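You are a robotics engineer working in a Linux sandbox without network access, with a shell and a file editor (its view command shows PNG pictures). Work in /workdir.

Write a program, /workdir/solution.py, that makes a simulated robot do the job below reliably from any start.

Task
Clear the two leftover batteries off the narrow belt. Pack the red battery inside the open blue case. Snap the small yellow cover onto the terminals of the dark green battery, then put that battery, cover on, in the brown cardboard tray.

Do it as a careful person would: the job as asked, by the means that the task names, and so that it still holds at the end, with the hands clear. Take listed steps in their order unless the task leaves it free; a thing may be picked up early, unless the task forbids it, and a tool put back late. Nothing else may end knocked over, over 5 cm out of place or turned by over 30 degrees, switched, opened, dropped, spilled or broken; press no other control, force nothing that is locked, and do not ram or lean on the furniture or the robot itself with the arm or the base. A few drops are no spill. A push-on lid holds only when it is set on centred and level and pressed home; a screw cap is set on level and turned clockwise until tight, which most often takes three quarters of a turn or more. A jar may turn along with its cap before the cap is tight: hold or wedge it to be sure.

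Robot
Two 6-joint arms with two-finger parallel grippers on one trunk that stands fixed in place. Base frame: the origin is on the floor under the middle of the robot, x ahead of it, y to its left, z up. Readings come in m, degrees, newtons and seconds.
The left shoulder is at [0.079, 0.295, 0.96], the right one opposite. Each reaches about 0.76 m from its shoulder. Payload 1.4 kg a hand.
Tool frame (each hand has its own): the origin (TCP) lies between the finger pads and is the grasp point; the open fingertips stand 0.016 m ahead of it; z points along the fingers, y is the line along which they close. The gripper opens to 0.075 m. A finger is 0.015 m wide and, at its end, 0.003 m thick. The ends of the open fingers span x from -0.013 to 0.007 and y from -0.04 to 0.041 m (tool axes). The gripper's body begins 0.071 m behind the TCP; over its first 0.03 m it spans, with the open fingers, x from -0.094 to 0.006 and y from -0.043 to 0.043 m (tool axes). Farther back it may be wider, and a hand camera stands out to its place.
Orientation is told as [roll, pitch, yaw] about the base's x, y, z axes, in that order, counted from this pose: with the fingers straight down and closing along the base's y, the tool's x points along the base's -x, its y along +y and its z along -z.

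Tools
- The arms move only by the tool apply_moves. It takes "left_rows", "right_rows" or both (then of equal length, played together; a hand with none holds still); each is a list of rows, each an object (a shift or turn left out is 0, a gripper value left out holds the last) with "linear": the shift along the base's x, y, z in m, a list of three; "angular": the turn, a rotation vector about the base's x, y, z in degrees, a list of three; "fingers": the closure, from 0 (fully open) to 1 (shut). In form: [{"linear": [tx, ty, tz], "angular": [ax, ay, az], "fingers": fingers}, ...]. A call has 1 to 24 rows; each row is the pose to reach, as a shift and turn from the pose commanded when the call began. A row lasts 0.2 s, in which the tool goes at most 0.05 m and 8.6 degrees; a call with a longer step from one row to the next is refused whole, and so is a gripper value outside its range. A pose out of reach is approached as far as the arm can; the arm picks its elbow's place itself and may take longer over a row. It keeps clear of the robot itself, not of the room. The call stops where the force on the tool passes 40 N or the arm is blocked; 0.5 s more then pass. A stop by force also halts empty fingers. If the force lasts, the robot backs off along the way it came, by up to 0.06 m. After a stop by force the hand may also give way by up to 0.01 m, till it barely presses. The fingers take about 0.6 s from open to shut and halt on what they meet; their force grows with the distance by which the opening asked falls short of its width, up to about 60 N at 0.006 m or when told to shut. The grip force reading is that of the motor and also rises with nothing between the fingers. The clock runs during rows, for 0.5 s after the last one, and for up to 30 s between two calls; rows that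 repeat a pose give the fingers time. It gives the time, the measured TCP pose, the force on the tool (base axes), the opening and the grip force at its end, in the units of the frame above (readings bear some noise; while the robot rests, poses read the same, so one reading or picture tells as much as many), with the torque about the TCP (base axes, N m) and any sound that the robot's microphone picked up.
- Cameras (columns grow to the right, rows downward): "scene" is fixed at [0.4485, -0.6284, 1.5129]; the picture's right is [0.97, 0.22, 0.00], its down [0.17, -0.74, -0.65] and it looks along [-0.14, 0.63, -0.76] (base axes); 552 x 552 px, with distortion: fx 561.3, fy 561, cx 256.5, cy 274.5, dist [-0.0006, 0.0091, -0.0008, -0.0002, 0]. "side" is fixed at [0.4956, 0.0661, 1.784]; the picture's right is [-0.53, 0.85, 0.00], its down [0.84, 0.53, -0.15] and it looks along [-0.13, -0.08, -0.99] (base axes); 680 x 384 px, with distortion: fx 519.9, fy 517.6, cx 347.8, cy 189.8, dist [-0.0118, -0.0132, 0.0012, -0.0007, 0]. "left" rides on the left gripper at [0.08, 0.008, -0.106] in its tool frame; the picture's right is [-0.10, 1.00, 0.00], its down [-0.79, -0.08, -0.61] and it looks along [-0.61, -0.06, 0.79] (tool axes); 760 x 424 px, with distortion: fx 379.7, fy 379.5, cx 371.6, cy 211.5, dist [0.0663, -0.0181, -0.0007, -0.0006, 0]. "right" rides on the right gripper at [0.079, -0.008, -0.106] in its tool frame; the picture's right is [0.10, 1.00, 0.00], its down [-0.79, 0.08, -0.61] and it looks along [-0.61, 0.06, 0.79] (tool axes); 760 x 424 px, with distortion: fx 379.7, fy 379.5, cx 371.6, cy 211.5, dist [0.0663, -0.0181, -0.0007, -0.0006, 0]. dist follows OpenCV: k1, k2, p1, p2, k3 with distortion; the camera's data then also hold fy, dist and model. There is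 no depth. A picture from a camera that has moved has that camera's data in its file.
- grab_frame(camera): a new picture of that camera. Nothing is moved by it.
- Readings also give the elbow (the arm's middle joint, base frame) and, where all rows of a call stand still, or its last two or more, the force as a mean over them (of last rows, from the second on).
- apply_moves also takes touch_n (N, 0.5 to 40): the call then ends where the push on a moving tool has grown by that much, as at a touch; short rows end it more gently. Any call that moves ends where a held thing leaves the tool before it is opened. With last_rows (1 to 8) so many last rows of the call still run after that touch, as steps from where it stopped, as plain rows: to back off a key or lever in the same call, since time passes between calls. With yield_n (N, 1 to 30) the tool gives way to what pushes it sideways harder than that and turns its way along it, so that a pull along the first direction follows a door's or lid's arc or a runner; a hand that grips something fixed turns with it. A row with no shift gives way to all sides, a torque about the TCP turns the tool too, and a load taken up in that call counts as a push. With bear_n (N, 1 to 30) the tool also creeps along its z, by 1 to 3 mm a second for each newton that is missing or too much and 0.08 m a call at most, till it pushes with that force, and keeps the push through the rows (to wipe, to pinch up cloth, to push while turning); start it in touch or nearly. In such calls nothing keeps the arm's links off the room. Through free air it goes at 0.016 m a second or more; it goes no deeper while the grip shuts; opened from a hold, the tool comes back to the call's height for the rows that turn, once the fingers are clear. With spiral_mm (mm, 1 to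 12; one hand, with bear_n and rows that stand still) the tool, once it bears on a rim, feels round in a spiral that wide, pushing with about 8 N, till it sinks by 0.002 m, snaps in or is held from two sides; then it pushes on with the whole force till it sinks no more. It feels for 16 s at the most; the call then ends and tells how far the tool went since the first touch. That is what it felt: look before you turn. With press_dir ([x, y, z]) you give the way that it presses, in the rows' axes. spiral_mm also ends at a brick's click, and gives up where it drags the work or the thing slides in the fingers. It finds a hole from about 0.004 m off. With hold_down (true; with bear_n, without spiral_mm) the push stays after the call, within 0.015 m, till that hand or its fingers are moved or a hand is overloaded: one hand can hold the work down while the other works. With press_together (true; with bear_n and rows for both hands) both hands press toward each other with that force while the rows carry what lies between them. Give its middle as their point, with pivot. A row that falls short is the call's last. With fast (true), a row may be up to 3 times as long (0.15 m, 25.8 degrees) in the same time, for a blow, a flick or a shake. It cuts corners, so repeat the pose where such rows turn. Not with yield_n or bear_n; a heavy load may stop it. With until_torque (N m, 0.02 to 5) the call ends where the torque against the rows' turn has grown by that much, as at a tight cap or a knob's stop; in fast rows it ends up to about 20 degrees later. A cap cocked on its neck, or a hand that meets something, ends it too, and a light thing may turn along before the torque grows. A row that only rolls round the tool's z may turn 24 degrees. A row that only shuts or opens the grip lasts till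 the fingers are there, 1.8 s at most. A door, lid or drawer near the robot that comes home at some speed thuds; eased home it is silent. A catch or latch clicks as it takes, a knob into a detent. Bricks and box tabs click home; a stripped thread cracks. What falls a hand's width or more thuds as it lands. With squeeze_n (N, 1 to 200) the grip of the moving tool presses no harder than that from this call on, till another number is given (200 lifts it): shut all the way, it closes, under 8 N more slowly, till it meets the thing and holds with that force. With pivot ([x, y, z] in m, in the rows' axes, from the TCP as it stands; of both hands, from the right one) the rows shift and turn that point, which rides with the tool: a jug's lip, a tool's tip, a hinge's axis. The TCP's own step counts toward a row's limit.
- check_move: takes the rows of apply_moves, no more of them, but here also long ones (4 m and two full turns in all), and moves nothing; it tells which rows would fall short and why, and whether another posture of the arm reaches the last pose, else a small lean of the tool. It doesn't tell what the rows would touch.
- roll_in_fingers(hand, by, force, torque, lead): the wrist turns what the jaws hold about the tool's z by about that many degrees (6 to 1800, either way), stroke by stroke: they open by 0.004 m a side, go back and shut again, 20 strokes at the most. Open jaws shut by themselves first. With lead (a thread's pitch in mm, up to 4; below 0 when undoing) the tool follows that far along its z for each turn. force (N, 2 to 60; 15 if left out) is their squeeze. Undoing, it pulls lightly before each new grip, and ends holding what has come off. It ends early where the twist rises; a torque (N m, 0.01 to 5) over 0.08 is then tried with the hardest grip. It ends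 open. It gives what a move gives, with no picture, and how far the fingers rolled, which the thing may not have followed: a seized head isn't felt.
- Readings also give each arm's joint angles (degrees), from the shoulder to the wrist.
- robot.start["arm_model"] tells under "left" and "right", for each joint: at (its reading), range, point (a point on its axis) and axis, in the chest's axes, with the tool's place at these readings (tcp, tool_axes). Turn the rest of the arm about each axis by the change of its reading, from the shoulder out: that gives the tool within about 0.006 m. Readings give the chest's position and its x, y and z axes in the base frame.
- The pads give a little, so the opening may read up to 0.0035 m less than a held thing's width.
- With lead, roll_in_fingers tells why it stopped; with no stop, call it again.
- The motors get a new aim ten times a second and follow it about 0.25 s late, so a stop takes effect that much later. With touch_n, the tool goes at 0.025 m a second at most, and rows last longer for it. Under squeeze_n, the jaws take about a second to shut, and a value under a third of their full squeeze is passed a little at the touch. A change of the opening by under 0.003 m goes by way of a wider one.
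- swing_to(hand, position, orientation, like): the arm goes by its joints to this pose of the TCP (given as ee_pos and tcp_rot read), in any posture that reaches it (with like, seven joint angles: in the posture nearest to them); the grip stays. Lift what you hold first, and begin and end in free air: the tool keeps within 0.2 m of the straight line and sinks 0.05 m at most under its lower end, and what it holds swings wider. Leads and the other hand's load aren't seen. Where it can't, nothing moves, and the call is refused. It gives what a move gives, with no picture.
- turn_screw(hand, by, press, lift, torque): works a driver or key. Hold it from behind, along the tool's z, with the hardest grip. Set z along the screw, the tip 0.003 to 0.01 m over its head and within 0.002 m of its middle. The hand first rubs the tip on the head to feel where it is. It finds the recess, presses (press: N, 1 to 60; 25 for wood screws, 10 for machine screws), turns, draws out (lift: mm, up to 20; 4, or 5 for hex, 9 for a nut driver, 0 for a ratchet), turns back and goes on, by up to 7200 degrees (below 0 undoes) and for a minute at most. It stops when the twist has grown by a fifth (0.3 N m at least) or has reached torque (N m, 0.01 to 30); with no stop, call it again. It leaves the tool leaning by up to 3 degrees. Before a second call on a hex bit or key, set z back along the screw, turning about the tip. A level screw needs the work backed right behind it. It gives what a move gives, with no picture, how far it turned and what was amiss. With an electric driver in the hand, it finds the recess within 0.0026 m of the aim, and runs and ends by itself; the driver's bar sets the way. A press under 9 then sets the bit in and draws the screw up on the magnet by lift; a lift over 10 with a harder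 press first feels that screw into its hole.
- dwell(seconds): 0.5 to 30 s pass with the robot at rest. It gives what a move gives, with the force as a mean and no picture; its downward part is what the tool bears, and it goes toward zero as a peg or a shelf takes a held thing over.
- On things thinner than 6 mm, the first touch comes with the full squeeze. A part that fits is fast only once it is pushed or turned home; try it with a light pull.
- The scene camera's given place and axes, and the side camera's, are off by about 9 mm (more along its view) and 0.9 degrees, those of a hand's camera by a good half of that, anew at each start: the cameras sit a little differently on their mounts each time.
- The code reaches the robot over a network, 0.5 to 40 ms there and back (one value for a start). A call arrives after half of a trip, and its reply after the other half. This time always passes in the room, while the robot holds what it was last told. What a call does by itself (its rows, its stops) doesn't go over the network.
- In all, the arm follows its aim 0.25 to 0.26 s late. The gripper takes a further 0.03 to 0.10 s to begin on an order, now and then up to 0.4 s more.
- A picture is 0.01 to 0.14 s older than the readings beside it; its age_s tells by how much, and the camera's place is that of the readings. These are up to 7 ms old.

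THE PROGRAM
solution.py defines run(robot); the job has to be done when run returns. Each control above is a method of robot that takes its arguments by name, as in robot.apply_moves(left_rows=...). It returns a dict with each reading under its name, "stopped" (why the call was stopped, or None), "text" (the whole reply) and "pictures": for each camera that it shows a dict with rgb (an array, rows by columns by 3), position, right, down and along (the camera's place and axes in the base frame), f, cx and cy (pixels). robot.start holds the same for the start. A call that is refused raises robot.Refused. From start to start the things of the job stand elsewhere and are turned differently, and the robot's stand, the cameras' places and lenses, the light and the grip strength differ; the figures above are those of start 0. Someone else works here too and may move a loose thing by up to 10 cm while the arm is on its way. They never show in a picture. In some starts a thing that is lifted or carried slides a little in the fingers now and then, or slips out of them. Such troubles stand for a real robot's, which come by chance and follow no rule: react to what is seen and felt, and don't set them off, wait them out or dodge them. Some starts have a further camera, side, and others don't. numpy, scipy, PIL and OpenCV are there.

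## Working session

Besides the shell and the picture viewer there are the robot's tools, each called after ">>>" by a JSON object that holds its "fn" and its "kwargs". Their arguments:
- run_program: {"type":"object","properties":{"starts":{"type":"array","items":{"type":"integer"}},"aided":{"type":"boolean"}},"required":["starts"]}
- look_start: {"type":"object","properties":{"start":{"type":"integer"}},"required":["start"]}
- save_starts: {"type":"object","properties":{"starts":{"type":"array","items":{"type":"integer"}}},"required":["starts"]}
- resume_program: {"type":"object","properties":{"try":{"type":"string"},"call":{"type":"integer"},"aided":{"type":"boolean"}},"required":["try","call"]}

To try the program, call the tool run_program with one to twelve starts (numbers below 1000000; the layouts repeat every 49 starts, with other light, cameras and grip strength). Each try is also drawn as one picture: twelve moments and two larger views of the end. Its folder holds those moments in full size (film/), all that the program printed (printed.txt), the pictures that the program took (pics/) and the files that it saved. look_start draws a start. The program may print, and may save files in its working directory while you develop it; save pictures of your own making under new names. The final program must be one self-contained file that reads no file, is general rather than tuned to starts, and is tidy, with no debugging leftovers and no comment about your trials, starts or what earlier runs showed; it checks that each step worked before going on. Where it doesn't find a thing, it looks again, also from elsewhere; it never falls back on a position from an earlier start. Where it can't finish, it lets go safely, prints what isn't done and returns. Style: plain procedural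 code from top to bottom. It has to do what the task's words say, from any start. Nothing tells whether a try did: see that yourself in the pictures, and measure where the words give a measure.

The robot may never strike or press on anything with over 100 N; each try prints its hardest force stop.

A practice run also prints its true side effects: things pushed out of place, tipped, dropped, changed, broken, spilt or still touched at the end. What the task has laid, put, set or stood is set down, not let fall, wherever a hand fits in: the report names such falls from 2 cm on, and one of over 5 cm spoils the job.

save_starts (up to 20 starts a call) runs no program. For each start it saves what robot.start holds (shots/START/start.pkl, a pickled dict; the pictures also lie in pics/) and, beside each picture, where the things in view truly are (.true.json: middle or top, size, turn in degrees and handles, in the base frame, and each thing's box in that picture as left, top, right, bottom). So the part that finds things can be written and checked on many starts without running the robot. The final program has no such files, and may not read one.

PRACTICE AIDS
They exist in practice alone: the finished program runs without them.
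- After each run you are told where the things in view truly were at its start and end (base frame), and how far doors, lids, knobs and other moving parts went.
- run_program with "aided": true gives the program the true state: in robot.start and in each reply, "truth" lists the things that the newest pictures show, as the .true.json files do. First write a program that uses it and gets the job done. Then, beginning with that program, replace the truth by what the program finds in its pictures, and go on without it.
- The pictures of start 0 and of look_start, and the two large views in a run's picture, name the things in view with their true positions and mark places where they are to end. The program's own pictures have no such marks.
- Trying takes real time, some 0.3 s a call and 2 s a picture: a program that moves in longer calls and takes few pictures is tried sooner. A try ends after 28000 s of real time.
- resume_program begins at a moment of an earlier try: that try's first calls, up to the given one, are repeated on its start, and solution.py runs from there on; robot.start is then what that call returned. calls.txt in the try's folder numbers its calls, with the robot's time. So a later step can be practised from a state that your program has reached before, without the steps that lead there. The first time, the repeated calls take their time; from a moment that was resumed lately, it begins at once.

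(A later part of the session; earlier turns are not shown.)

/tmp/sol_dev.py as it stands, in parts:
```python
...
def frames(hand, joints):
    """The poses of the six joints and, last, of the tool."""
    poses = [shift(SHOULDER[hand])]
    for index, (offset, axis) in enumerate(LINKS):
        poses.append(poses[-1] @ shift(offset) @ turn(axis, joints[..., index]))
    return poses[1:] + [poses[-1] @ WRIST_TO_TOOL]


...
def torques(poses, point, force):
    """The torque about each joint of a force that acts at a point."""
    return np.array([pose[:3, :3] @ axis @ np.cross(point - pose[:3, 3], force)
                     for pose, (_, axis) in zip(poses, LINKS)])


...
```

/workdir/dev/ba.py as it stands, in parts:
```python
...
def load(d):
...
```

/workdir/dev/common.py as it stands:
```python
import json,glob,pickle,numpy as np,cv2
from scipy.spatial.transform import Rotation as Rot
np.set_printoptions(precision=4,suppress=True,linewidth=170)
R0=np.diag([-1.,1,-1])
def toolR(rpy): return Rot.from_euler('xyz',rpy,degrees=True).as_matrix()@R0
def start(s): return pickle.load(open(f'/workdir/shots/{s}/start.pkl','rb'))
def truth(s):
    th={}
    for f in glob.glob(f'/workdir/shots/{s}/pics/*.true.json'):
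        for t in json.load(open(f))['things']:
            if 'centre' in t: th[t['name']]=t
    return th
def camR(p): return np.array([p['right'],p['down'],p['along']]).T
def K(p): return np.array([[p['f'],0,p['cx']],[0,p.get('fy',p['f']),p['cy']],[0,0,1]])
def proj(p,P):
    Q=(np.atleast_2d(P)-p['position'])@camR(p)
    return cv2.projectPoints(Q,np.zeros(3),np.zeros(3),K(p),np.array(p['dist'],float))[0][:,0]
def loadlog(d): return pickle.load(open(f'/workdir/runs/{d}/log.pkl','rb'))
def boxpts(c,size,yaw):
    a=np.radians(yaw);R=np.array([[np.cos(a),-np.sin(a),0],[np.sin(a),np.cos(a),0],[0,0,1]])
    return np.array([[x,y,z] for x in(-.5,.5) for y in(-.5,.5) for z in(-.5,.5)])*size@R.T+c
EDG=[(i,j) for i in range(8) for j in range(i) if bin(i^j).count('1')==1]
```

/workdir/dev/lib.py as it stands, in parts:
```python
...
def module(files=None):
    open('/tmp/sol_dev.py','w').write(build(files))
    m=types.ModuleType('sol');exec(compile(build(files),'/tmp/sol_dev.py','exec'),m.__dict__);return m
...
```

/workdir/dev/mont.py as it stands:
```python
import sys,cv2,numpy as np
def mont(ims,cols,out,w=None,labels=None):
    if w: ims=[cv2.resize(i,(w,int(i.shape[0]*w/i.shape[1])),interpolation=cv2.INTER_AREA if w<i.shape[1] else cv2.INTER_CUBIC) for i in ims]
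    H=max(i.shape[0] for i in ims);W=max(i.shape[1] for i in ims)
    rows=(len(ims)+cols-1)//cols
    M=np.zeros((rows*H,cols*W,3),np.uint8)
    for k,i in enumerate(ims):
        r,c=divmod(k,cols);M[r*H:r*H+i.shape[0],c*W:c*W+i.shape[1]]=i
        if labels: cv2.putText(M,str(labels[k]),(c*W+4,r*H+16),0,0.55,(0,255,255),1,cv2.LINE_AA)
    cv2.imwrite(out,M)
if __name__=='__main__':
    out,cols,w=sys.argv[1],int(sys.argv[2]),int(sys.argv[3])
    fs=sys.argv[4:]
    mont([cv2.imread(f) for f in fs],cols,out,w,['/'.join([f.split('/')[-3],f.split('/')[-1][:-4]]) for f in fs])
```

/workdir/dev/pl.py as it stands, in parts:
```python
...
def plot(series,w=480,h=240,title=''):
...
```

```bash
cd /workdir; cat src/c_vision.py
```

```text
# ---------------------------------------------------------------- seeing

def project(view, points):
    """The pixels of points that are given in the camera's frame."""
    depth = np.maximum(points[..., 2], 0.01)
    x, y = points[..., 0] / depth, points[..., 1] / depth
    k1, k2, p1, p2, k3 = view["dist"]
    r2 = np.minimum(x * x + y * y, 2)
    swell = 1 + r2 * (k1 + r2 * (k2 + r2 * k3)) + 2 * (p1 * y + p2 * x)
    return np.stack([view["f"] * (x * swell + p2 * r2) + view["cx"],
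                     view["fy"] * (y * swell + p1 * r2) + view["cy"]], -1)


def sample(image, pixels, order=0):
    return map_coordinates(image, [pixels[..., 1], pixels[..., 0]], order=order)


def silhouette(view, pose, parts, margin=0):
    """The pixels that convex parts cover, at a pose in the camera's frame."""
    mask = np.zeros(view["rgb"].shape[:2], np.uint8)
    for part in parts:
        pixels = np.clip(project(view, carried(pose, part)), -9999, 9999)
        cv2.fillConvexPoly(mask, cv2.convexHull(pixels.round().astype(np.int32)), 1)
    return cv2.dilate(mask, np.ones((2 * margin + 1,) * 2, np.uint8)) > 0


def finger_outlines(hand):
    return [(FINGER + Y * ARM[hand]["opening"] / 2) * [1, side, 1] for side in (1, -1)]


def past_the_hand(view):
    """The pixels that the hand does not hide."""
    parts = []
    for finger in finger_outlines(view["hand"]):
        parts += [finger[1:], np.vstack([finger[[0, 1, 6]], finger[[0, 6]] - 0.02 * Z])]
    body = prism(100, 200, -75, -71) - 0.046 * X
    return ~silhouette(view, expected(view["hand"], "fingers")[0], parts + [body], 3)


def prepare(hand, picture):
    """A picture balanced so that the belt is white, and the pixels in each thing's colour."""
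    view = {"fy": picture["f"], "dist": np.zeros(5), **picture, "hand": hand}
    rgb = picture["rgb"].astype(np.float32)
    belt = grid(np.linspace(0.38, 0.8, 85), np.linspace(-0.45, 0.4, 121), [BELT_Z])
    pixels = project(view, carried(inv(camera_pose(hand)), belt))
    colours = np.stack([sample(rgb[..., channel], pixels) for channel in range(3)], -1)
    colours = np.vstack([colours[colours.min(1) > 0], rgb[::60, ::60].reshape(-1, 3) + 1])
    colours = colours[colours.min(1) >= 0.8 * np.percentile(colours.min(1), 92)]
    white = np.median(colours, 0)
    ARM[hand]["tints"].append(white / white.mean())
    view["rgb"] = rgb / (np.median(ARM[hand]["tints"], 0) * white.mean())
    smooth = cv2.GaussianBlur(view["rgb"], (0, 0), 1.1)
    red, green, blue = cv2.split(smooth)
    hue, vivid, bright = cv2.split(cv2.cvtColor(smooth, cv2.COLOR_RGB2HSV))
    colour = view["colour"] = {
        "tray": (abs(hue - 29) < 9) & (vivid > 0.35),
        "case": (abs(hue - 217) < 12) & (vivid > 0.4),
        "cover": (abs(hue - 48) < 8) & (vivid > 0.5) & (bright > 0.25),
        "green": (abs(hue - 138) < 30) & (vivid > 0.12) & (vivid * bright > 0.035),
        "red": (red - green > np.minimum(0.028, 0.008 + 0.05 * bright)) & (blue - green > 0.3 * (green - red))
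        & (red > blue - 0.01),
    }
    dark = (bright < 0.5) & ~colour["tray"] & ~colour["case"] & ~colour["green"]
    greenish = colour["green"] | (green - np.maximum(red, blue) > 0.015) & (bright < 0.7)
    view["inside"] = dict(colour, green=greenish, red=colour["red"] | dark, gap=dark, fingers=dark)
    view["belt"] = (vivid < 0.16) & (bright > 0.5) & ~colour["red"]
    return view


def outline(view, name, pose, parts):
    """Points along a thing's rim in its own frame, the rim's way there, and the points per edge."""
    edges = []
    if name == "fingers":
        first, second = finger_outlines(view["hand"])
        for finger in (first, second[::-1]):
            edges += [(a, b, []) for a, b in zip(finger, finger[1:])]
    else:
        rays = [carried(pose, part) @ view["camera"][:3, :3].T for part in parts]
        flat = [(ray[:, :2] / np.maximum(-ray[:, 2:], MM) * 1000).astype(np.float32) for ray in rays]
        hulls = [cv2.convexHull(corners, returnPoints=False)[:, 0] for corners in flat]
        for index in range(len(parts) if name == "cover" else 1):
            others = [project(view, carried(pose, part[hull])).astype(np.float32)
                      for part, hull in zip(parts, hulls) if part is not parts[index]]
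            corners = parts[index][hulls[index]]
            edges += [(a, b, others) for a, b in zip(corners, np.roll(corners, -1, 0))]
    rows = []
    for a, b, others in edges:
        ends = carried(pose, np.array([a, b]))
        length = view["f"] * norm(np.subtract(*(ends / norm(ends, axis=1, keepdims=True))))
        if length > 6:
            count = min(int(length / 3), 40)
            points = a + np.linspace(2.5 / length, 1 - 2.5 / length, count)[:, None] * (b - a)
            for point, pixel in zip(points, project(view, carried(pose, points)).tolist()):
                if all(cv2.pointPolygonTest(other, pixel, True) < -1.5 for other in others):
                    rows.append(np.r_[point, (b - a) / norm(b - a), count])
    rows = np.reshape(rows, (-1, 7))
    return rows[:, :3], rows[:, 3:6], rows[:, 6]


def find_rim(view, name, signal, pixels, normals, window):
    """How far along each normal the picture shows the thing's rim, and whether it does."""
    steps = np.arange(-np.ceil(window) - 3, np.ceil(window) + 3.1, 0.5)
    line = pixels[:, None] + normals[:, None] * steps[:, None]
    beside = normals[:, None, ::-1] * [1, -1]
    profile = np.mean([sample(signal, line + side * beside, 1) for side in (-1, 0, 1)], 0)
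    fall = -2 * gaussian_filter1d(profile, 1.6, axis=1, order=1)
    inside, clear = sample(view["inside"][name], line), sample(view["clear"], line)
    beyond = ~sample(view["colour"].get(name, view["inside"][name]), line)
    score = fall * (fall >= np.roll(fall, 1, 1)) * (fall >= np.roll(fall, -1, 1)) * (fall > 0.025)
    score *= (np.roll(inside, 3, 1) | np.roll(inside, 6, 1)) & np.roll(beyond, -6, 1)
    score *= np.roll(clear, 3, 1) & np.roll(clear, -3, 1) & (abs(steps) <= window)
    best = np.clip((score / (1 + (steps / window) ** 2)).argmax(1), 1, len(steps) - 2)
    rows = np.arange(len(best))
    before, peak, after = (fall[rows, best + side] for side in (-1, 0, 1))
    between = 0.25 * (before - after) / np.minimum(before - 2 * peak + after, -1e-9)
    return steps[best] + np.clip(between, -0.5, 0.5), score[rows, best] > 0


def fit(view, name, start, doubt, window):
    """Fit a thing's outline to the picture, from a pose in the camera's frame with this covariance."""
    mix, halo, roughness = RIM[name]
    signal = view["rgb"] @ np.float32(mix)
    place = view["camera"] @ start
    parts = [carried(inv(place), np.maximum(carried(place, part), [-9, -9, BELT_Z + BELT_NAP]))
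             for part in SHAPE.get(name, [])]
    open_to_view = unhidden(view, name)
    pose = start
    for window in np.geomspace(window, 2.5, 5):
        points, ways, counts = outline(view, name, pose, parts)
        pixels = project(view, carried(pose, points))
        ways = project(view, carried(pose, points + 1e-5 * ways)) - pixels
        normals = ways[:, ::-1] * [-1, 1] / (norm(ways, axis=1, keepdims=True) + 1e-12)
        shown = sample(view["clear"], pixels) & sample(open_to_view, pixels - 3 * normals)
        if shown.sum() < 8:
            return None
        points, normals, counts, pixels = points[shown], normals[shown], counts[shown], pixels[shown]
        offsets, found = find_rim(view, name, signal, pixels, normals, window)
        rim = pixels + normals * (offsets - halo)[:, None]
        blur = np.hypot(0.15, roughness * view["f"] / carried(pose, points)[:, 2])
        for scale in (0.6, 0.3, 0.2):
            poses = nudged(pose, np.vstack([np.zeros(6), 1e-6 * np.eye(6)]))
            misses = ((project(view, carried(poses, points)) - rim) * normals).sum(-1)
            miss, effect = misses[0], (misses[1:] - misses[0]) / 1e-6
            trust = found / (0.3**2 + counts * blur**2 / 2) / (1 + (miss / (scale * window + blur)) ** 2) ** 2
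            weight, slope = effect * trust @ effect.T, effect * trust @ miss
            sighting = {"pose": pose, "weight": weight, "slope": slope}
            pose = nudged(pose, -inv(np.eye(6) + doubt @ weight) @ (doubt @ slope + difference(pose, start)))
    matched = found & (abs(miss) < 1 + 2 * blur)
    overlap = 1.0
    if name in view["colour"]:
        shape = silhouette(view, pose, parts) & open_to_view
        overlap = max([(shape & patch).sum() / (shape | patch).sum() for patch in view["patches"]], default=0)
    return dict(sighting, match=matched.mean(), overlap=overlap, score=matched.mean() * overlap, shown=shown.mean(),
                rim=rim[matched], lost=pixels[~matched])


def unhidden(view, name):
    """The pixels in which neither the hand nor another thing may stand in front of this one."""
    others = np.any([mask for other, mask in view["colour"].items() if other not in (name, "red")], 0)
    return view["clear"] & ~cv2.erode(np.uint8(others), np.ones((3, 3), np.uint8)).astype(bool)


def patches(view, name):
    """The largest patches in a thing's colour, with the holes that print and glare leave filled."""
    if name not in view["colour"]:
        return []
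    mask = np.uint8(view["colour"][name] & view["clear"])
    mask = cv2.morphologyEx(mask, cv2.MORPH_OPEN, np.ones((3, 3), np.uint8))
    bridge = int(9 * MM * view["f"] / max(view["camera"][2, 3] - BELT_Z, 0.12))
    _, groups = cv2.connectedComponents(cv2.dilate(mask, np.ones((bridge, bridge), np.uint8)))
    groups *= mask
    filled = []
    for group in 1 + np.argsort(-np.bincount(groups.ravel())[1:])[:5]:
        hull = cv2.convexHull(cv2.findNonZero(np.uint8(groups == group)))
        filled.append(cv2.fillConvexPoly(np.zeros_like(mask), hull, 1).astype(bool))
    open_to_view = unhidden(view, name) | (mask > 0)
    return [patch & open_to_view for patch in filled]


def floor_under(name, point):
    """The height of what a thing at this point would stand on."""
    for box, (half, floor) in INSIDE.items():
        if name not in INSIDE and box in ANCHOR and (abs(carried(inv(pose_of(box)), point)[0, :2]) < half).all():
            return BELT_Z + floor
    return BELT_Z


def guesses(view, name):
    """Resting poses at which a thing would cover a patch of its colour, the likeliest first."""
    eye, to_camera = view["camera"][:3, 3], inv(view["camera"])
    if name == "gap":
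        places = grid(np.arange(0.45, 0.75, 0.002), np.linspace(-0.38, 0.38, 100), [BELT_Z]).reshape(-1, 100, 3)
        pixels = project(view, carried(to_camera, places))
        dark, belt = sample(view["inside"][name] & view["clear"], pixels), sample(view["belt"], pixels)
        slit = (dark & np.roll(belt, 6, 0) & np.roll(belt, -6, 0)).sum(1)
        return [shift([places[slit.argmax(), 0, 0], 0, BELT_Z + BELT_NAP])] if slit.max() > 10 else []
    corners = np.vstack(SHAPE[name])
    size = np.sort(np.ptp(corners, axis=0))
    cell = norm(size) / 24
    cells = grid(np.arange(-32, 33), np.arange(-32, 33), [0]) * cell
    open_to_view = unhidden(view, name)
    ranked = []
    for patch in view["patches"]:
        rows, columns = np.nonzero(patch)
        ray = view["camera"][:3, :3] @ [columns.mean() - view["cx"], rows.mean() - view["cy"], view["f"]]
        scale = (BELT_Z + size[0] / 2 - eye[2]) / min(ray[2], -1)
        middle = eye + scale * ray
        if len(rows) * scale**2 < 0.2 * size[0] * size[2] or not (0.3 < middle[0] < 0.85 and abs(middle[1]) < 0.6):
            continue
        evidence = np.float32(2 * patch - 1) * open_to_view
        evidence = sample(evidence, project(view, carried(to_camera, middle + cells)), 1).reshape(65, 65)
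        for rest in RESTS[name]:
            poses = shift(middle) @ turn(Z, np.arange(0, 180, 10) * DEG) @ rest
            trials = []
            for pose in resting(name, poses, floor_under(name, middle)):
                rays = carried(pose, corners) - eye
                shadow = (eye + rays * (middle[2] - eye[2]) / np.minimum(rays[:, 2:], -MM) - middle) / cell
                stencil = np.zeros((65, 65), np.float32)
                cv2.fillConvexPoly(stencil, cv2.convexHull(np.int32((shadow[:, 1::-1] + 32) * 16)), 1, shift=4)
                cover = cv2.filter2D(evidence, -1, stencil, borderType=cv2.BORDER_CONSTANT)
                trials.append((cover.max(), shift(cells[cover.argmax()]) @ pose))
            ranked += sorted(trials, key=lambda trial: -trial[0])[:2]
    return [pose for score, pose in sorted(ranked, key=lambda trial: -trial[0])[:6] if score > 30]


def standing_doubt(name):
    """How well a thing's pose is known from the mere fact that it rests somewhere."""
    tilt, height = {"green": (1.0, 0.3), "red": (1, 0.6), "cover": (0.3, 0.2), "gap": (0.02, 0.1)}.get(name, (0.3, 0.5))
    return spread(tilt, 0.05 if name == "gap" else 60, 100, height) * ([1, 1, 1, 1, 0, 1] if name == "gap" else 1)


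def search(view, name):
    """The best fit of a thing anywhere in the picture, if it is convincing."""
    known = snapshot()
    before = pose_of(name) if name in ANCHOR else UPRIGHT
    best = None
    for guess in guesses(view, name):
        if np.trace(guess[:3, :3] @ before[:3, :3].T) < 1:
            guess = nudged(guess, np.r_[np.pi * Z, 0, 0, 0])
        believe(name, guess, standing_doubt(name) * [1, 1, 0.2, 0.1, 0.1, 1])
        pose, effect = expected(view["hand"], name)
        window = np.clip(0.1 * norm(np.ptp(SHAPE[name][0], axis=0)) * view["f"] / norm(pose[:3, 3]), 5, 20)
        sighting = fit(view, name, pose, effect @ COVARIANCE @ effect.T, window)
        usual = np.allclose(guess[2, :3], RESTS[name][0][2, :3], atol=0.1)
        elsewhere = norm(guess[:2, 3] - before[:2, 3]) > 30 * MM
        if sighting and sighting["shown"] > (0.45 if usual and (elsewhere or name in INSIDE) else 0.75):
            sighting["score"] -= 0 if usual else 0.1
            if sighting["score"] > (best["score"] if best else 0.5):
                best = dict(sighting, guess=guess)
    restore(known)
    return best


def follow(view, name):
    """Fit a thing near where it is expected."""
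    pose, effect = expected(view["hand"], name)
    doubt = effect @ COVARIANCE @ effect.T
    window = 3 + 3 * np.sqrt(doubt[3, 3] + doubt[4, 4]) * view["f"] / norm(pose[:3, 3])
    return fit(view, name, pose, doubt, min(window, 25))


def observe(view, name):
    """Bring what is known of a thing up to date; returns the sighting that was used, if any."""
    hand = view["hand"]
    view["camera"] = camera_pose(hand)
    view["patches"] = patches(view, name)
    near = follow(view, name) if name in ANCHOR or name == "fingers" else None
    score = near["score"] if near else 0
    if score < 0.65 and name != "fingers" and not HOLDER.get(name):
        anywhere = search(view, name)
        if anywhere and anywhere["score"] > score + 0.15:
            if name not in ANCHOR or not fuse(hand, name, anywhere, 25):
                view["puzzling"] |= name in ANCHOR
                believe(name, anywhere["guess"], standing_doubt(name))
                fuse(hand, name, anywhere, np.inf)
                anywhere["new"] = True
            return anywhere
    if score > 0.4 and near["shown"] > 0.2:
        if fuse(hand, name, near, 25):
            return near
        view["puzzling"] = True
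    return None


def note_clutter(view):
    """Count the places where the belt looks bare, and those where something unknown darkens it."""
    unexplained = view["clear"].copy()
    for name in ANCHOR:
        unexplained &= ~silhouette(view, expected(view["hand"], name)[0], SHAPE[name], 3) | (name == "gap")
    places = ROOM_CORNER + CELL * grid(*map(np.arange, ROOM_CELLS), [0])
    pixels = project(view, carried(inv(camera_pose(view["hand"])), places)).reshape(*ROOM_CELLS, 2)
    CLUTTER[:] += sample(unexplained * np.where(view["rgb"].min(2) < 0.35, 1.0, -3.0), pixels)


def examine(hand, picture):
    """Learn all that one picture of a hand's camera tells.

    Where it contradicts what was known, the arm is suspected first, and only then the things.
    """
    view = prepare(hand, picture)
    held = [name for name in SHAPE if HOLDER.get(name) == hand]
    known = snapshot()
    for looseness in (1, 5):
        restore(known)
        forget((hand, "play"), looseness * ARM_DOUBT["play"])
        view.update(seen={}, puzzling=False, clear=np.ones(view["belt"].shape, bool), looseness=looseness)
        if not held:
            view["seen"]["fingers"] = observe(view, "fingers")
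        view["clear"] = past_the_hand(view)
        for name in held + [name for name in SHAPE if name not in held]:
            view["seen"][name] = observe(view, name)
            if name in held and view["seen"][name]:
                view["clear"] &= ~silhouette(view, expected(hand, name)[0], SHAPE[name], 2)
        if not view["puzzling"]:
            break
    note_clutter(view)
    return view
```

```bash
cd /workdir; cat src/d_plan.py src/e_move.py; cat dev/foot.py dev/xh.py dev/x1.py dev/mk.py
```

```text
# ---------------------------------------------------------------- planning

JOINT_LOW = np.array([-100, -60, -57, -176, -84, -116]) * DEG
JOINT_HIGH = np.array([100, 110, 70, -6, 84, 116]) * DEG


def joints_at(hand, tool):
    """The readings at which the tool truly has these poses."""
    return joints_for(hand, inv(stand_error(hand)) @ tool) - joint_errors(hand)


def joint_room(joints):
    return np.minimum(joints - JOINT_LOW, JOINT_HIGH - joints).min(-1)


def within_reach(hand, tool):
    """The readings for a pose, with the tool leaning outward as far as the reach demands."""
    outward = (tool[:3, 3] - SHOULDER[hand]) * [1, 1, 0]
    leans = np.outer(np.arange(0, 60) * DEG, np.r_[np.cross(outward, Z) / norm(outward), 0, 0, 0])
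    joints = joints_at(hand, nudged(tool, leans))
    return joints[np.argmax(np.minimum(joint_room(joints), 0))]


def hand_points(opening):
    """Points all over the lower side of a hand, in its tool frame."""
    points = []
    for back in np.arange(0, 80, 10):
        for x in np.linspace(-min(6 + 0.9 * back, 80), 7, 2 + back // 15):
            points += [(x, side * (opening / MM / 2 + out), 16 - back)
                       for side in (-1, 1) for out in (0, np.interp(back, [0, 28, 70], [3, 8, 25]))]
    body = grid(np.linspace(-94, 6, 7), np.linspace(-55, 55, 8), [-68])
    camera = grid([68, 80, 92], [-30, -15, 0, 15, 30], [-118, -94])
    return np.vstack([points, body, camera]) * MM


def free_space(ignored):
    """The distance from each cell of the room above the belt to the nearest thing."""
    heights = CLUTTER_HEIGHT * cv2.morphologyEx(np.float32(CLUTTER > 0), cv2.MORPH_OPEN, np.ones((7, 7)))
    for name in SHAPE:
        if name in ANCHOR and name != "gap" and name not in ignored and not HOLDER[name]:
            solids = [np.vstack(SHAPE[name])]
            if name in INSIDE:
                solids.append(prism(*INSIDE[name][0] * 2 / MM, -99, -99))
            for solid in solids:
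                corners = carried(pose_of(name), solid) - ROOM_CORNER
                footprint = cv2.convexHull(np.int32(corners[:, 1::-1] / CELL * 16))
                cv2.fillConvexPoly(heights, footprint, corners[:, 2].max(), shift=4)
                cv2.polylines(heights, [footprint], True, np.ptp(carried(pose_of(name), solids[0])[:, 2]), shift=4)
    return distance_transform_edt(heights[..., None] <= np.arange(36) * CELL, CELL) - CELL / 2


def clearance(space, poses, points):
    """How near these points come to any thing, at each of the poses."""
    cells = np.rint((carried(poses, points) - ROOM_CORNER) / CELL).astype(int)
    return space[tuple(np.moveaxis(np.clip(cells, 0, np.array(space.shape) - 1), -1, 0))].min(-1)


def awkwardness(hand, tools, opening, space):
    """A cost for working at each tool pose; endless where it is out of reach or in something's way."""
    room = np.minimum(joint_room(joints_at(hand, tools)), joint_room(joints_at(hand, raised(tools, 30 * MM))))
    cost = np.full(room.shape, np.inf)
    usable = room > 1.5 * DEG
    points = hand_points(opening)
    gap = np.minimum(clearance(space, tools[usable], points),
                     carried(tools[usable], points[points[:, 2] < -20 * MM])[..., 2].min(-1) - BELT_Z)
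    cost[usable] = np.where(gap > 2 * MM, 12 * np.exp(-gap / (5 * MM)) + 3 * np.exp(-room[usable] / (6 * DEG)), np.inf)
    return cost


def grips(name):
    """The ways to take hold of a resting thing: tool poses in its frame, widths and costs."""
    pose = pose_of(name)
    corners = np.vstack(SHAPE[name])
    bottom, top = np.sort(carried(pose, corners)[:, 2])[[0, -1]]
    options = []
    for axis in [1] if name == "cover" else np.flatnonzero(abs(pose[2, :3]) < 0.3):
        width = np.ptp(SHAPE[name][-1 if name == "cover" else 0][:, axis])
        for side, tilt in grid([0, np.pi], np.arange(-35, 61, 5) * DEG):
            heading = np.arctan2(-pose[0, axis], pose[1, axis]) + side
            tool = shift([*pose[:2, 3], top - 17 * MM]) @ turn(Z, heading) @ turn(Y, -tilt) @ FINGERS_DOWN
            tool = tool @ shift(np.array([-3, 0, -13] if name == "cover" else [0, 0, -9]) * MM)
            lowest = bottom + (5.5 if name == "cover" else 4) * MM
            tool = raised(tool, max(lowest - carried(tool, FINGER)[:, 2].min(), 0))
            options.append((inv(pose) @ tool, width, ((tilt - 10 * DEG) / (30 * DEG)) ** 2 + (width / (33 * MM)) ** 2))
    return [np.array(column) for column in zip(*options)]


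def route(hand, goal):
    """Joint angles up from here, across and down to the goal, no higher than is needed."""
    start, space = tool_pose(hand), free_space([])
    points = np.vstack([hand_points(ARM[hand]["opening"])] + [
        carried(inv(start) @ pose_of(name), np.vstack(SHAPE[name])) for name in HOLDER if HOLDER[name] == hand])
    for height in np.arange(min(start[2, 3], goal[2, 3], BELT_Z + 0.15), BELT_Z + 0.16, 0.01):
        def lifted(tool):
            return within_reach(hand, raised(tool, max(height - tool[2, 3], 0)))
        across = frames(hand, np.linspace(lifted(start), lifted(goal), 9))[-1]
        across = np.array([lifted(tool) for tool in across])
        if clearance(space, frames(hand, np.linspace(across[:-1], across[1:], 5))[-1], points).min() > 14 * MM:
            break
    return [*across, within_reach(hand, goal)]


# ---------------------------------------------------------------- moving

class Setback(Exception):
    """A step did not work out; the job goes on from whatever a fresh look shows."""


def play(robot, hand, rows, **options):
    reply = robot.apply_moves(**{hand + "_rows": rows}, **options)
    take_readings(reply)
    return reply


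def command(robot, hand, aims, stride, pause=1):
    """Lead the commanded pose through these joint angles, by at most stride a row."""
    arm = ARM[hand]
    aims = np.vstack([arm["aim"], aims])
    aims = np.linspace(aims[:-1], aims[1:], 6, axis=1).reshape(-1, 6)
    tools = frames(hand, aims)[-1]
    steps = difference(tools[1:], tools[:-1])
    rows = np.r_[0, np.cumsum(np.maximum(norm(steps[:, 3:], axis=1) / stride, norm(steps[:, :3], axis=1) / (7 * DEG)))]
    marks = np.r_[np.linspace(0, rows[-1], int(rows[-1]) + 2)[1:], np.full(pause, rows[-1])]
    aims = np.transpose([np.interp(marks, rows, angles) for angles in aims.T])
    for first in range(0, len(aims), 24):
        steps = difference(frames(hand, aims[first:first + 24])[-1], frames(hand, arm["aim"])[-1])
        reply = play(robot, hand, [{"linear": step[3:].tolist(), "angular": (step[:3] / DEG).tolist()} for step in steps])
        arm["aim"] = aims[first + len(steps) - 1]
        if reply["stopped"] or "out of reach" in reply["text"]:
            arm["aim"] = arm["joints"]
            raise Setback(f"the {hand} arm fell short: {reply['stopped'] or 'out of reach'}")
    return reply


def drive(robot, hand, path, stride, pause=1):
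    """Bring the joints along a path, commanding them ahead by as much as friction holds them back."""
    arm = ARM[hand]
    if joint_room(np.array(path)).min() < -1.5 * DEG:
        raise Setback(f"the {hand} arm cannot reach that far")
    path = np.vstack([arm["joints"], path])
    lead, aims = arm["aim"] - arm["joints"], []
    for joints, step in zip(path[1:], np.diff(path, axis=0)):
        share = 1 - np.exp(-abs(step) / (2 * FRICTION_LAG))
        lead = lead + share * (np.sign(step) * FRICTION_LAG - lead)
        aims.append(joints + lead)
    return command(robot, hand, aims, stride, pause)


def straight(robot, hand, goal, stride=10 * MM):
    start = tool_pose(hand)
    step = difference(goal, start)
    parts = np.linspace(0, 1, 2 + int(norm(step[3:]) / (4 * MM)))[1:]
    return drive(robot, hand, [within_reach(hand, nudged(start, part * step)) for part in parts], stride)


def nudge(robot, hand, step, stride=4 * MM):
    """Move the commanded pose by a small step."""
    aim = nudged(frames(hand, ARM[hand]["aim"])[-1], step)
    return command(robot, hand, [joints_for(hand, aim)], stride)


def lower_to(robot, hand, goal, tolerance):
    """Come down to a pose in shrinking steps, correcting sideways what the soft joints leave over."""
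    for _ in range(7):
        miss = difference(goal, tool_pose(hand))
        if norm(miss[3:5]) < tolerance and -1.2 * tolerance < miss[5] < 2 * tolerance:
            break
        if miss[5] < -12 * MM:
            straight(robot, hand, raised(goal, 6 * MM))
        else:
            nudge(robot, hand, miss * [0.5, 0.5, 0.5, 1, 1, 0.8])


def travel(robot, hand, goal):
    drive(robot, hand, route(hand, goal), 30 * MM, 2)


def set_fingers(robot, hand, opening):
    closure = float(np.clip(1 - opening / FULL_OPENING, 0, 1))
    return play(robot, hand, [{"fingers": closure}] * 3, squeeze_n=45)


def look(robot, hand):
    view = examine(hand, robot.grab_frame(camera=hand)["pictures"][hand])
    return view




# ==== development logging ====
import pickle as _pk, time as _tm, traceback as _tb
np.set_printoptions(precision=1, suppress=True, linewidth=200)
_LOG = []
class _Tap:
    def __init__(s, r): s.r = r; s.start = r.start; s.Refused = r.Refused; s.truth = {}; s.last = r.start
    def __getattr__(s, n):
        def f(**k):
            o = getattr(s.r, n)(**k)
            if n == 'grab_frame':
                s.truth = {t['name']: t for t in o.get('truth') or [] if 'centre' in t}
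                _LOG.append((n, k, dict(o, pictures={c: {a: b for a, b in p.items() if a != 'rgb'} for c, p in o['pictures'].items()}), _pk.dumps((snapshot(), ARM))))
            else:
                s.last = o; _LOG.append((n, k, dict(o), {h: ARM[h]['aim'].copy() for h in ARM}))
                extra = [l for l in o['text'].split('\n') if not l.startswith(('left_', 'right_', 'time', 'chest', 'right joints allow', 'left joints allow'))]
                if extra: print('   #%d' % len(_LOG), extra)
            return o
        return f
_examine = examine
def examine(hand, picture):
    c0 = tool_pose(hand); v = _examine(hand, picture)
    print('   #%d' % len(_LOG), hand[0], difference(tool_pose(hand), c0)[3:] * 1e3, ('LOOSE ' if v['looseness'] > 1 else '') + ' '.join('%s %.0f,%.0f/%.0f s%.0f%s' % (n[:3], s['match'] * 100, s['overlap'] * 100, s['shown'] * 100, s['surprise'], ' NEW' if s.get('new') else '*' if 'guess' in s else '') for n, s in v['seen'].items() if s and n != 'fingers'))
    return v
_run = run
def run(robot):
    t = _tm.process_time()
    try: _run(_Tap(robot))
    except Exception: print(_tb.format_exc())
    print('calls', len(_LOG), 'pics', sum(x[0] == 'grab_frame' for x in _LOG), 'cpu %.0f' % (_tm.process_time() - t))
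    if 'offline' not in robot.start: _pk.dump((dict(robot.start), _LOG), open('log.pkl', 'wb'))
def aim(x,y,z,yaw=0,tilt=0): return shift([x,y,z])@turn(Z,yaw*DEG)@turn(Y,-tilt*DEG)@FINGERS_DOWN
def rep(tag,h,goal):
    d=difference(tool_pose(h),goal);print(tag,'miss',d[3:]*1e3,d[:3]/DEG,'lag',((ARM[h]['aim']-ARM[h]['joints'])/DEG).round(2).tolist())
def tr(robot,*names):
    print('      truth',[(lambda t:t and (t['centre'],t['yaw'],t['tilt']))(robot.truth.get(n)) for n in names])
def run(robot):
    begin(robot.start);h='right'
    for hand in ('right','left'): examine(hand,robot.start['pictures'][hand])
    travel(robot,'left',aim(.3,.36,.98))
    for g in (aim(.38,-.1,.92,20,5),aim(.42,-.03,.89,60,20)):
        travel(robot,h,g);rep('travel',h,g);look(robot,h)
    G,W,C=grips('cover');space=free_space(['cover'])
    seat=pose_of('green')@turn(Z,np.array([0,np.pi]))@shift(Z*27.4*MM)
    c=(awkwardness(h,pose_of('cover')@G,.02,space)+C)[:,None]+awkwardness(h,seat[None]@G[:,None],.01,free_space(['cover','green']))
    i,j=np.unravel_index(c.argmin(),c.shape);print('plan',c.min(),i,j,joints_at(h,pose_of('cover')@G[i])/DEG,joints_at(h,seat[j]@G[i])/DEG)
    set_fingers(robot,h,.024)
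    g=raised(pose_of('cover')@G[i],.04);travel(robot,h,g);rep('hover',h,g);look(robot,h)
    for z,tol in((.01,2e-3),(0,.7e-3)):
        g=raised(pose_of('cover')@G[i],z);lower_to(robot,h,g,tol);rep('down',h,g)
        look(robot,h);rep('seen',h,raised(pose_of('cover')@G[i],z))
    set_fingers(robot,h,0);print('opening',ARM[h]['opening'],robot.last[h+'_grasp_force']);rep('shut',h,g)
    believe('cover',pose_of('cover'),np.array([1*DEG,1*DEG,2*DEG,1*MM,1*MM,.7*MM]),h)
    def held(): d=difference(inv(pose_of('cover'))@tool_pose(h),G[i]);print('   grip',d[3:]*1e3,d[:3]/DEG)
    held();look(robot,h);held();tr(robot,'terminal cover')
    g=raised(tool_pose(h),.03);straight(robot,h,g);rep('up',h,g);look(robot,h);held()
    def goal(z): return pose_of('green')@turn(Z,j*np.pi)@shift(Z*(27.4*MM+z))@inv(pose_of('cover'))@tool_pose(h)
    def rel():
        d=difference(inv(pose_of('green')@turn(Z,j*np.pi))@pose_of('cover'),shift(Z*27.4*MM));print('   rel',d[3:]*1e3,d[:3]/DEG,'F',robot.last[h+'_ft_force'],'lag',difference(frames(h,ARM[h]['aim'])[-1],frames(h,ARM[h]['joints'])[-1])[3:]*1e3)
    travel(robot,h,goal(.04));look(robot,h);held();rel();tr(robot,'terminal cover','used battery')
    for z in(.02,.008):
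        lower_to(robot,h,goal(z),1.5*MM);rel();look(robot,h);held();rel();tr(robot,'terminal cover','used battery')
    lower_to(robot,h,goal(.005),.5*MM);rel()
    for k in range(10):
        nudge(robot,h,np.r_[0,0,0,0,0,-.003]);rel()
        if k%3==1: look(robot,h);rel();tr(robot,'terminal cover','used battery')
    straight(robot,h,goal(.03),.004);look(robot,h);tr(robot,'terminal cover','used battery')
import sys,glob
src=''.join(open(f).read() for f in sorted(glob.glob('/workdir/src/[a-z]_*.py')))
for f in sys.argv[1:]: src+=open(f).read()
open('/workdir/solution.py','w').write(src.rstrip()+'\n');compile(src,'s','exec');print(src.count('\n'),'lines')
```

```bash
cd /workdir; ls runs; cat dev/lib.py dev/v.py dev/seq.py dev/x2.py dev/pl.py
```

```text
003_start0
004_start0
004_start1
004_start12
004_start17
005_start0
005_start22
006_start0
007_start26
008_start0
008_start14
008_start19
008_start26
009_start14
009_start26
import sys,types,glob,time
from common import *
from mont import mont
def build(files=None):
    return ''.join(open(f).read() for f in sorted(glob.glob('/workdir/src/[a-z]_*.py')) if files is None or f.split('/')[-1][0] in files)
def module(files=None):
    open('/tmp/sol_dev.py','w').write(build(files))
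    m=types.ModuleType('sol');exec(compile(build(files),'/tmp/sol_dev.py','exec'),m.__dict__);return m
NAMES={'terminal cover':'cover','used battery':'green','block battery':'red','battery case':'case','shipping tray':'tray'}
def overlay(S,view,rgb,z=1,box=True):
    im=cv2.resize(np.ascontiguousarray(rgb[:,:,::-1]),None,fx=z,fy=z,interpolation=cv2.INTER_CUBIC)
    P=lambda a:tuple(int(x) for x in np.clip(((a+.5)*z-.5)*16,-1e6,1e6))
    for n,s in view['seen'].items():
        if s:
            for a in s['rim']: cv2.circle(im,P(a),12,(0,255,0),-1,cv2.LINE_AA,4)
            for a in s['lost']: cv2.circle(im,P(a),12,(0,0,255),-1,cv2.LINE_AA,4)
        elif n in S.ANCHOR and n!='gap':
            T=S.expected(view['hand'],n)[0]
            if T[2,3]>.03:
              for part in S.SHAPE[n]:
                h=cv2.convexHull(S.project(view,S.carried(T,part)).astype(np.float32))[:,0]
                cv2.polylines(im,[np.array([P(a) for a in h],np.int32)],True,(255,0,255),1,cv2.LINE_AA,4)
    return im
def line(view):
    return ('LOOSE ' if view['looseness']>1 else '')+' '.join('%s %.0f,%.0f/%.0f s%.0f%s'%(n[:3],s['match']*100,s['overlap']*100,s['shown']*100,s['surprise'],' NEW' if s.get('new') else '*' if 'guess' in s else '') for n,s in view['seen'].items() if s)

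def zoom(S,view,rgb,n,r=None,out=300):
    if n not in S.ANCHOR: return None
    T=S.expected(view['hand'],n)[0];u=S.project(view,T[:3,3])
    if not(0<u[0]<760 and 0<u[1]<424) or T[2,3]<.04: return None
    r=r or (.02 if n=='cover' else .036)*380/T[2,3];z=out/2/r
    A=np.array([[z,0,out/2-z*u[0]],[0,z,out/2-z*u[1]]]);im=cv2.warpAffine(np.ascontiguousarray(rgb[:,:,::-1]),A,(out,out),flags=cv2.INTER_CUBIC)
    P=lambda a:tuple(int(x) for x in np.clip((A@np.r_[a,1])*16,-1e6,1e6))
    for m,s in view['seen'].items():
        if s:
            for a in s['rim']: cv2.circle(im,P(a),16,(0,255,0),-1,cv2.LINE_AA,4)
            for a in s['lost']: cv2.circle(im,P(a),16,(0,0,255),-1,cv2.LINE_AA,4)
        elif m in S.ANCHOR and m!='gap' and S.expected(view['hand'],m)[0][2,3]>.04:
            for part in S.SHAPE[m]:
                h=cv2.convexHull(S.project(view,S.carried(S.expected(view['hand'],m)[0],part)).astype(np.float32))[:,0]
                cv2.polylines(im,[np.array([P(a) for a in h],np.int32)],True,(255,0,255),1,cv2.LINE_AA,4)
    return im
def rundir(d): return sorted(glob.glob('/workdir/runs/'+(d if '_' in d else '*_start'+d)))[-1]
def pictures(d):
    """yields (call number, camera, picture, reply, state) of a logged run"""
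    d=rundir(d);st,L=pickle.load(open(d+'/log.pkl','rb'))
    fs=[f for f in sorted(glob.glob(d+'/pics/*.png'),key=lambda f:int(f.split('/')[-1].split('_')[0])) if not f.split('/')[-1].startswith('000_')]
    G=[(k+1,x) for k,x in enumerate(L) if x[0]=='grab_frame']
    fs=fs[len(fs)-len(G):]
    for f,(k,x) in zip(fs,G):
        c=x[1]['camera'];assert c in f
        yield k,c,(lambda f=f,x=x,c=c:dict(x[2]['pictures'][c],rgb=cv2.imread(f)[:,:,::-1].copy())),x[2],x[3]
def setstate(S,state):
    known,arm=pickle.loads(state);S.restore(known);S.ARM.clear();S.ARM.update(arm)
# v.py RUN n1 n2 ... : overlays; c12/g12/r12 zooms
from lib import *
import os
if os.path.exists('/workdir/dev/m.png'): os.remove('/workdir/dev/m.png')
S=module();want=sys.argv[2:];ims={};N=dict(c='cover',g='green',r='red')
for k,c,p,rep,state in pictures(sys.argv[1]):
    ws=[w for w in want if w.lstrip('cgrt')==str(k)]
    if not ws or c not in S.HANDS: continue
    setstate(S,state);p=p();v=S.examine(c,p);print(k,c,line(v))
    for w in ws:
        if w[0]=='t': ims[w]=overlay(S,v,p['rgb'],3)[240:690,900:1350]
        else: ims[w]=zoom(S,v,p['rgb'],N[w[0]],out=370) if w[0] in N else overlay(S,v,p['rgb'])
want=[w for w in want if ims.get(w) is not None]
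mont([ims[w] for w in want],min(len(want),1520//ims[want[0]].shape[1]),'/workdir/dev/m.png',None,want)
from lib import *
S=module();st,L=pickle.load(open(rundir(sys.argv[1])+'/log.pkl','rb'));a,b=int(sys.argv[2]),int(sys.argv[3]);prev=None
np.set_printoptions(precision=1,sign=' ',floatmode='fixed')
for k in range(a,b+1):
    n,kw,r,aim=L[k-1]
    if n!='apply_moves': print(k,n);continue
    h='right' if 'right_rows' in kw else 'left';row=kw[h+'_rows'][-1];step=np.r_[np.radians(row.get('angular',[0,0,0])),row.get('linear',[0,0,0])]
    A=S.nudged(S.frames(h,aim[h])[-1],step);T=S.read_pose(r,h);q=S.joints_for(h,T);R=S.turn(S.Z,-q[0])[:3,:3]
    if prev is not None: print(k,len(kw[h+'_rows']),'cmd',R@step[3:]*1e3,'moved',R@(T-prev)[:3,3]*1e3,'lag',R@(A-T)[:3,3]*1e3,'dq',np.degrees(q-S.joints_for(h,prev))[:5],'qlag',np.degrees(S.joints_for(h,A)-q)[:5],'F',R@r[h+'_ft_force'])
    prev=T
def run(robot):
    begin(robot.start);h='right'
    travel(robot,'left',aim(.3,.36,.98))
    travel(robot,h,aim(.47,-.08,.86,40,14))
    a=ARM[h]['aim'].copy();way=np.array([.5,1,-1,1,1,1])*DEG;out=[]
    for d in [0]*3+[.1]*20+[0]*3+[-.1]*30+[0]*3+[.1]*25+[-.5]*8+[0]*2+[.5]*8+[0]*2+[-3,0,0,3,0,0]:
        a=a+d*way;r=command(robot,h,[a],.01,0);out.append(np.r_[r['time'],a,ARM[h]['joints'],r[h+'_ft_force'],r[h+'_torque']])
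    np.save('id.npy',out)
import numpy as np,cv2
def plot(series,w=480,h=240,title=''):
    im=np.full((h,w,3),255,np.uint8);lo=min(np.min(s) for s in series);hi=max(np.max(s) for s in series)+1e-9
    step=10**np.floor(np.log10((hi-lo)/2))
    for g in np.arange(np.ceil(lo/step),hi/step)*step:
        y=int(h-5-(g-lo)/(hi-lo)*(h-10));cv2.line(im,(0,y),(w,y),(220,)*3);cv2.putText(im,'%.3g'%g,(0,y),0,.3,(0,0,0))
    for s,c in zip(series,[(200,0,0),(0,0,220),(0,150,0),(0,160,200),(150,0,150)]):
        p=np.c_[np.linspace(20,w-5,len(s)),h-5-(np.array(s)-lo)/(hi-lo)*(h-10)]
        cv2.polylines(im,[np.int32(p*16)],False,c,1,cv2.LINE_AA,4)
    cv2.putText(im,title,(40,14),0,.45,(0,0,0));return im
```

```bash
cd /workdir/dev; cat > k1.py <<'E'
from lib import *
from pl import plot
S=module();np.set_printoptions(precision=2,suppress=True,linewidth=200)
ims=[]
for d in ['008_start0','008_start14','008_start19','008_start26']:
    o=np.load('/workdir/runs/'+d+'/id.npy');a,q,F,T=o[:,1:7],o[:,7:13],o[:,13:16],o[:,16:19]
    tau=[]
    for qq,f,t in zip(q,F,T):
        P=S.frames('right',qq);tau.append(S.torques(P,P[-1][:3,3],f)+np.array([p[:3,:3]@ax@t for p,(_,ax) in zip(P,S.LINKS)]))
    tau=np.array(tau);lag=a-q
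    print(d,[(np.polyfit(lag[:,j],tau[:,j],1).round(2).tolist(),np.corrcoef(lag[:,j],tau[:,j])[0,1].round(2)) for j in range(6)])
    if d[-2:] in('14','26'):
      for j in range(6): ims.append(plot([np.degrees(a[:,j]-a[0,j]),np.degrees(q[:,j]-a[0,j])],500,220,title='q%d'%(j+1)))
mont(ims,3,'m.png',None,['']*12)
E
OMP_NUM_THREADS=1 python3 k1.py
```

```text
008_start0 [([-48.23, -0.01], np.float64(-0.48)), ([19.91, 0.25], np.float64(0.42)), ([-123.88, 0.14], np.float64(-0.61)), ([71.11, 0.35], np.float64(0.33)), ([-10.48, 0.02], np.float64(-0.52)), ([-7.66, -0.0], np.float64(-0.62))]
008_start14 [([-36.39, -0.02], np.float64(-0.33)), ([26.23, 0.21], np.float64(0.52)), ([-138.01, 0.42], np.float64(-0.57)), ([55.2, 0.34], np.float64(0.2)), ([-12.29, 0.01], np.float64(-0.56)), ([-9.75, 0.0], np.float64(-0.66))]
008_start19 [([-52.32, -0.01], np.float64(-0.46)), ([19.19, 0.2], np.float64(0.45)), ([-128.73, -0.09], np.float64(-0.54)), ([104.15, 0.23], np.float64(0.36)), ([-11.34, 0.01], np.float64(-0.56)), ([-8.55, -0.01], np.float64(-0.68))]
008_start26 [([-35.22, 0.01], np.float64(-0.44)), ([18.96, 0.1], np.float64(0.45)), ([-115.11, 0.05], np.float64(-0.67)), ([91.32, 0.27], np.float64(0.47)), ([-11.1, 0.0], np.float64(-0.53)), ([-8.4, -0.01], np.float64(-0.62))]
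```

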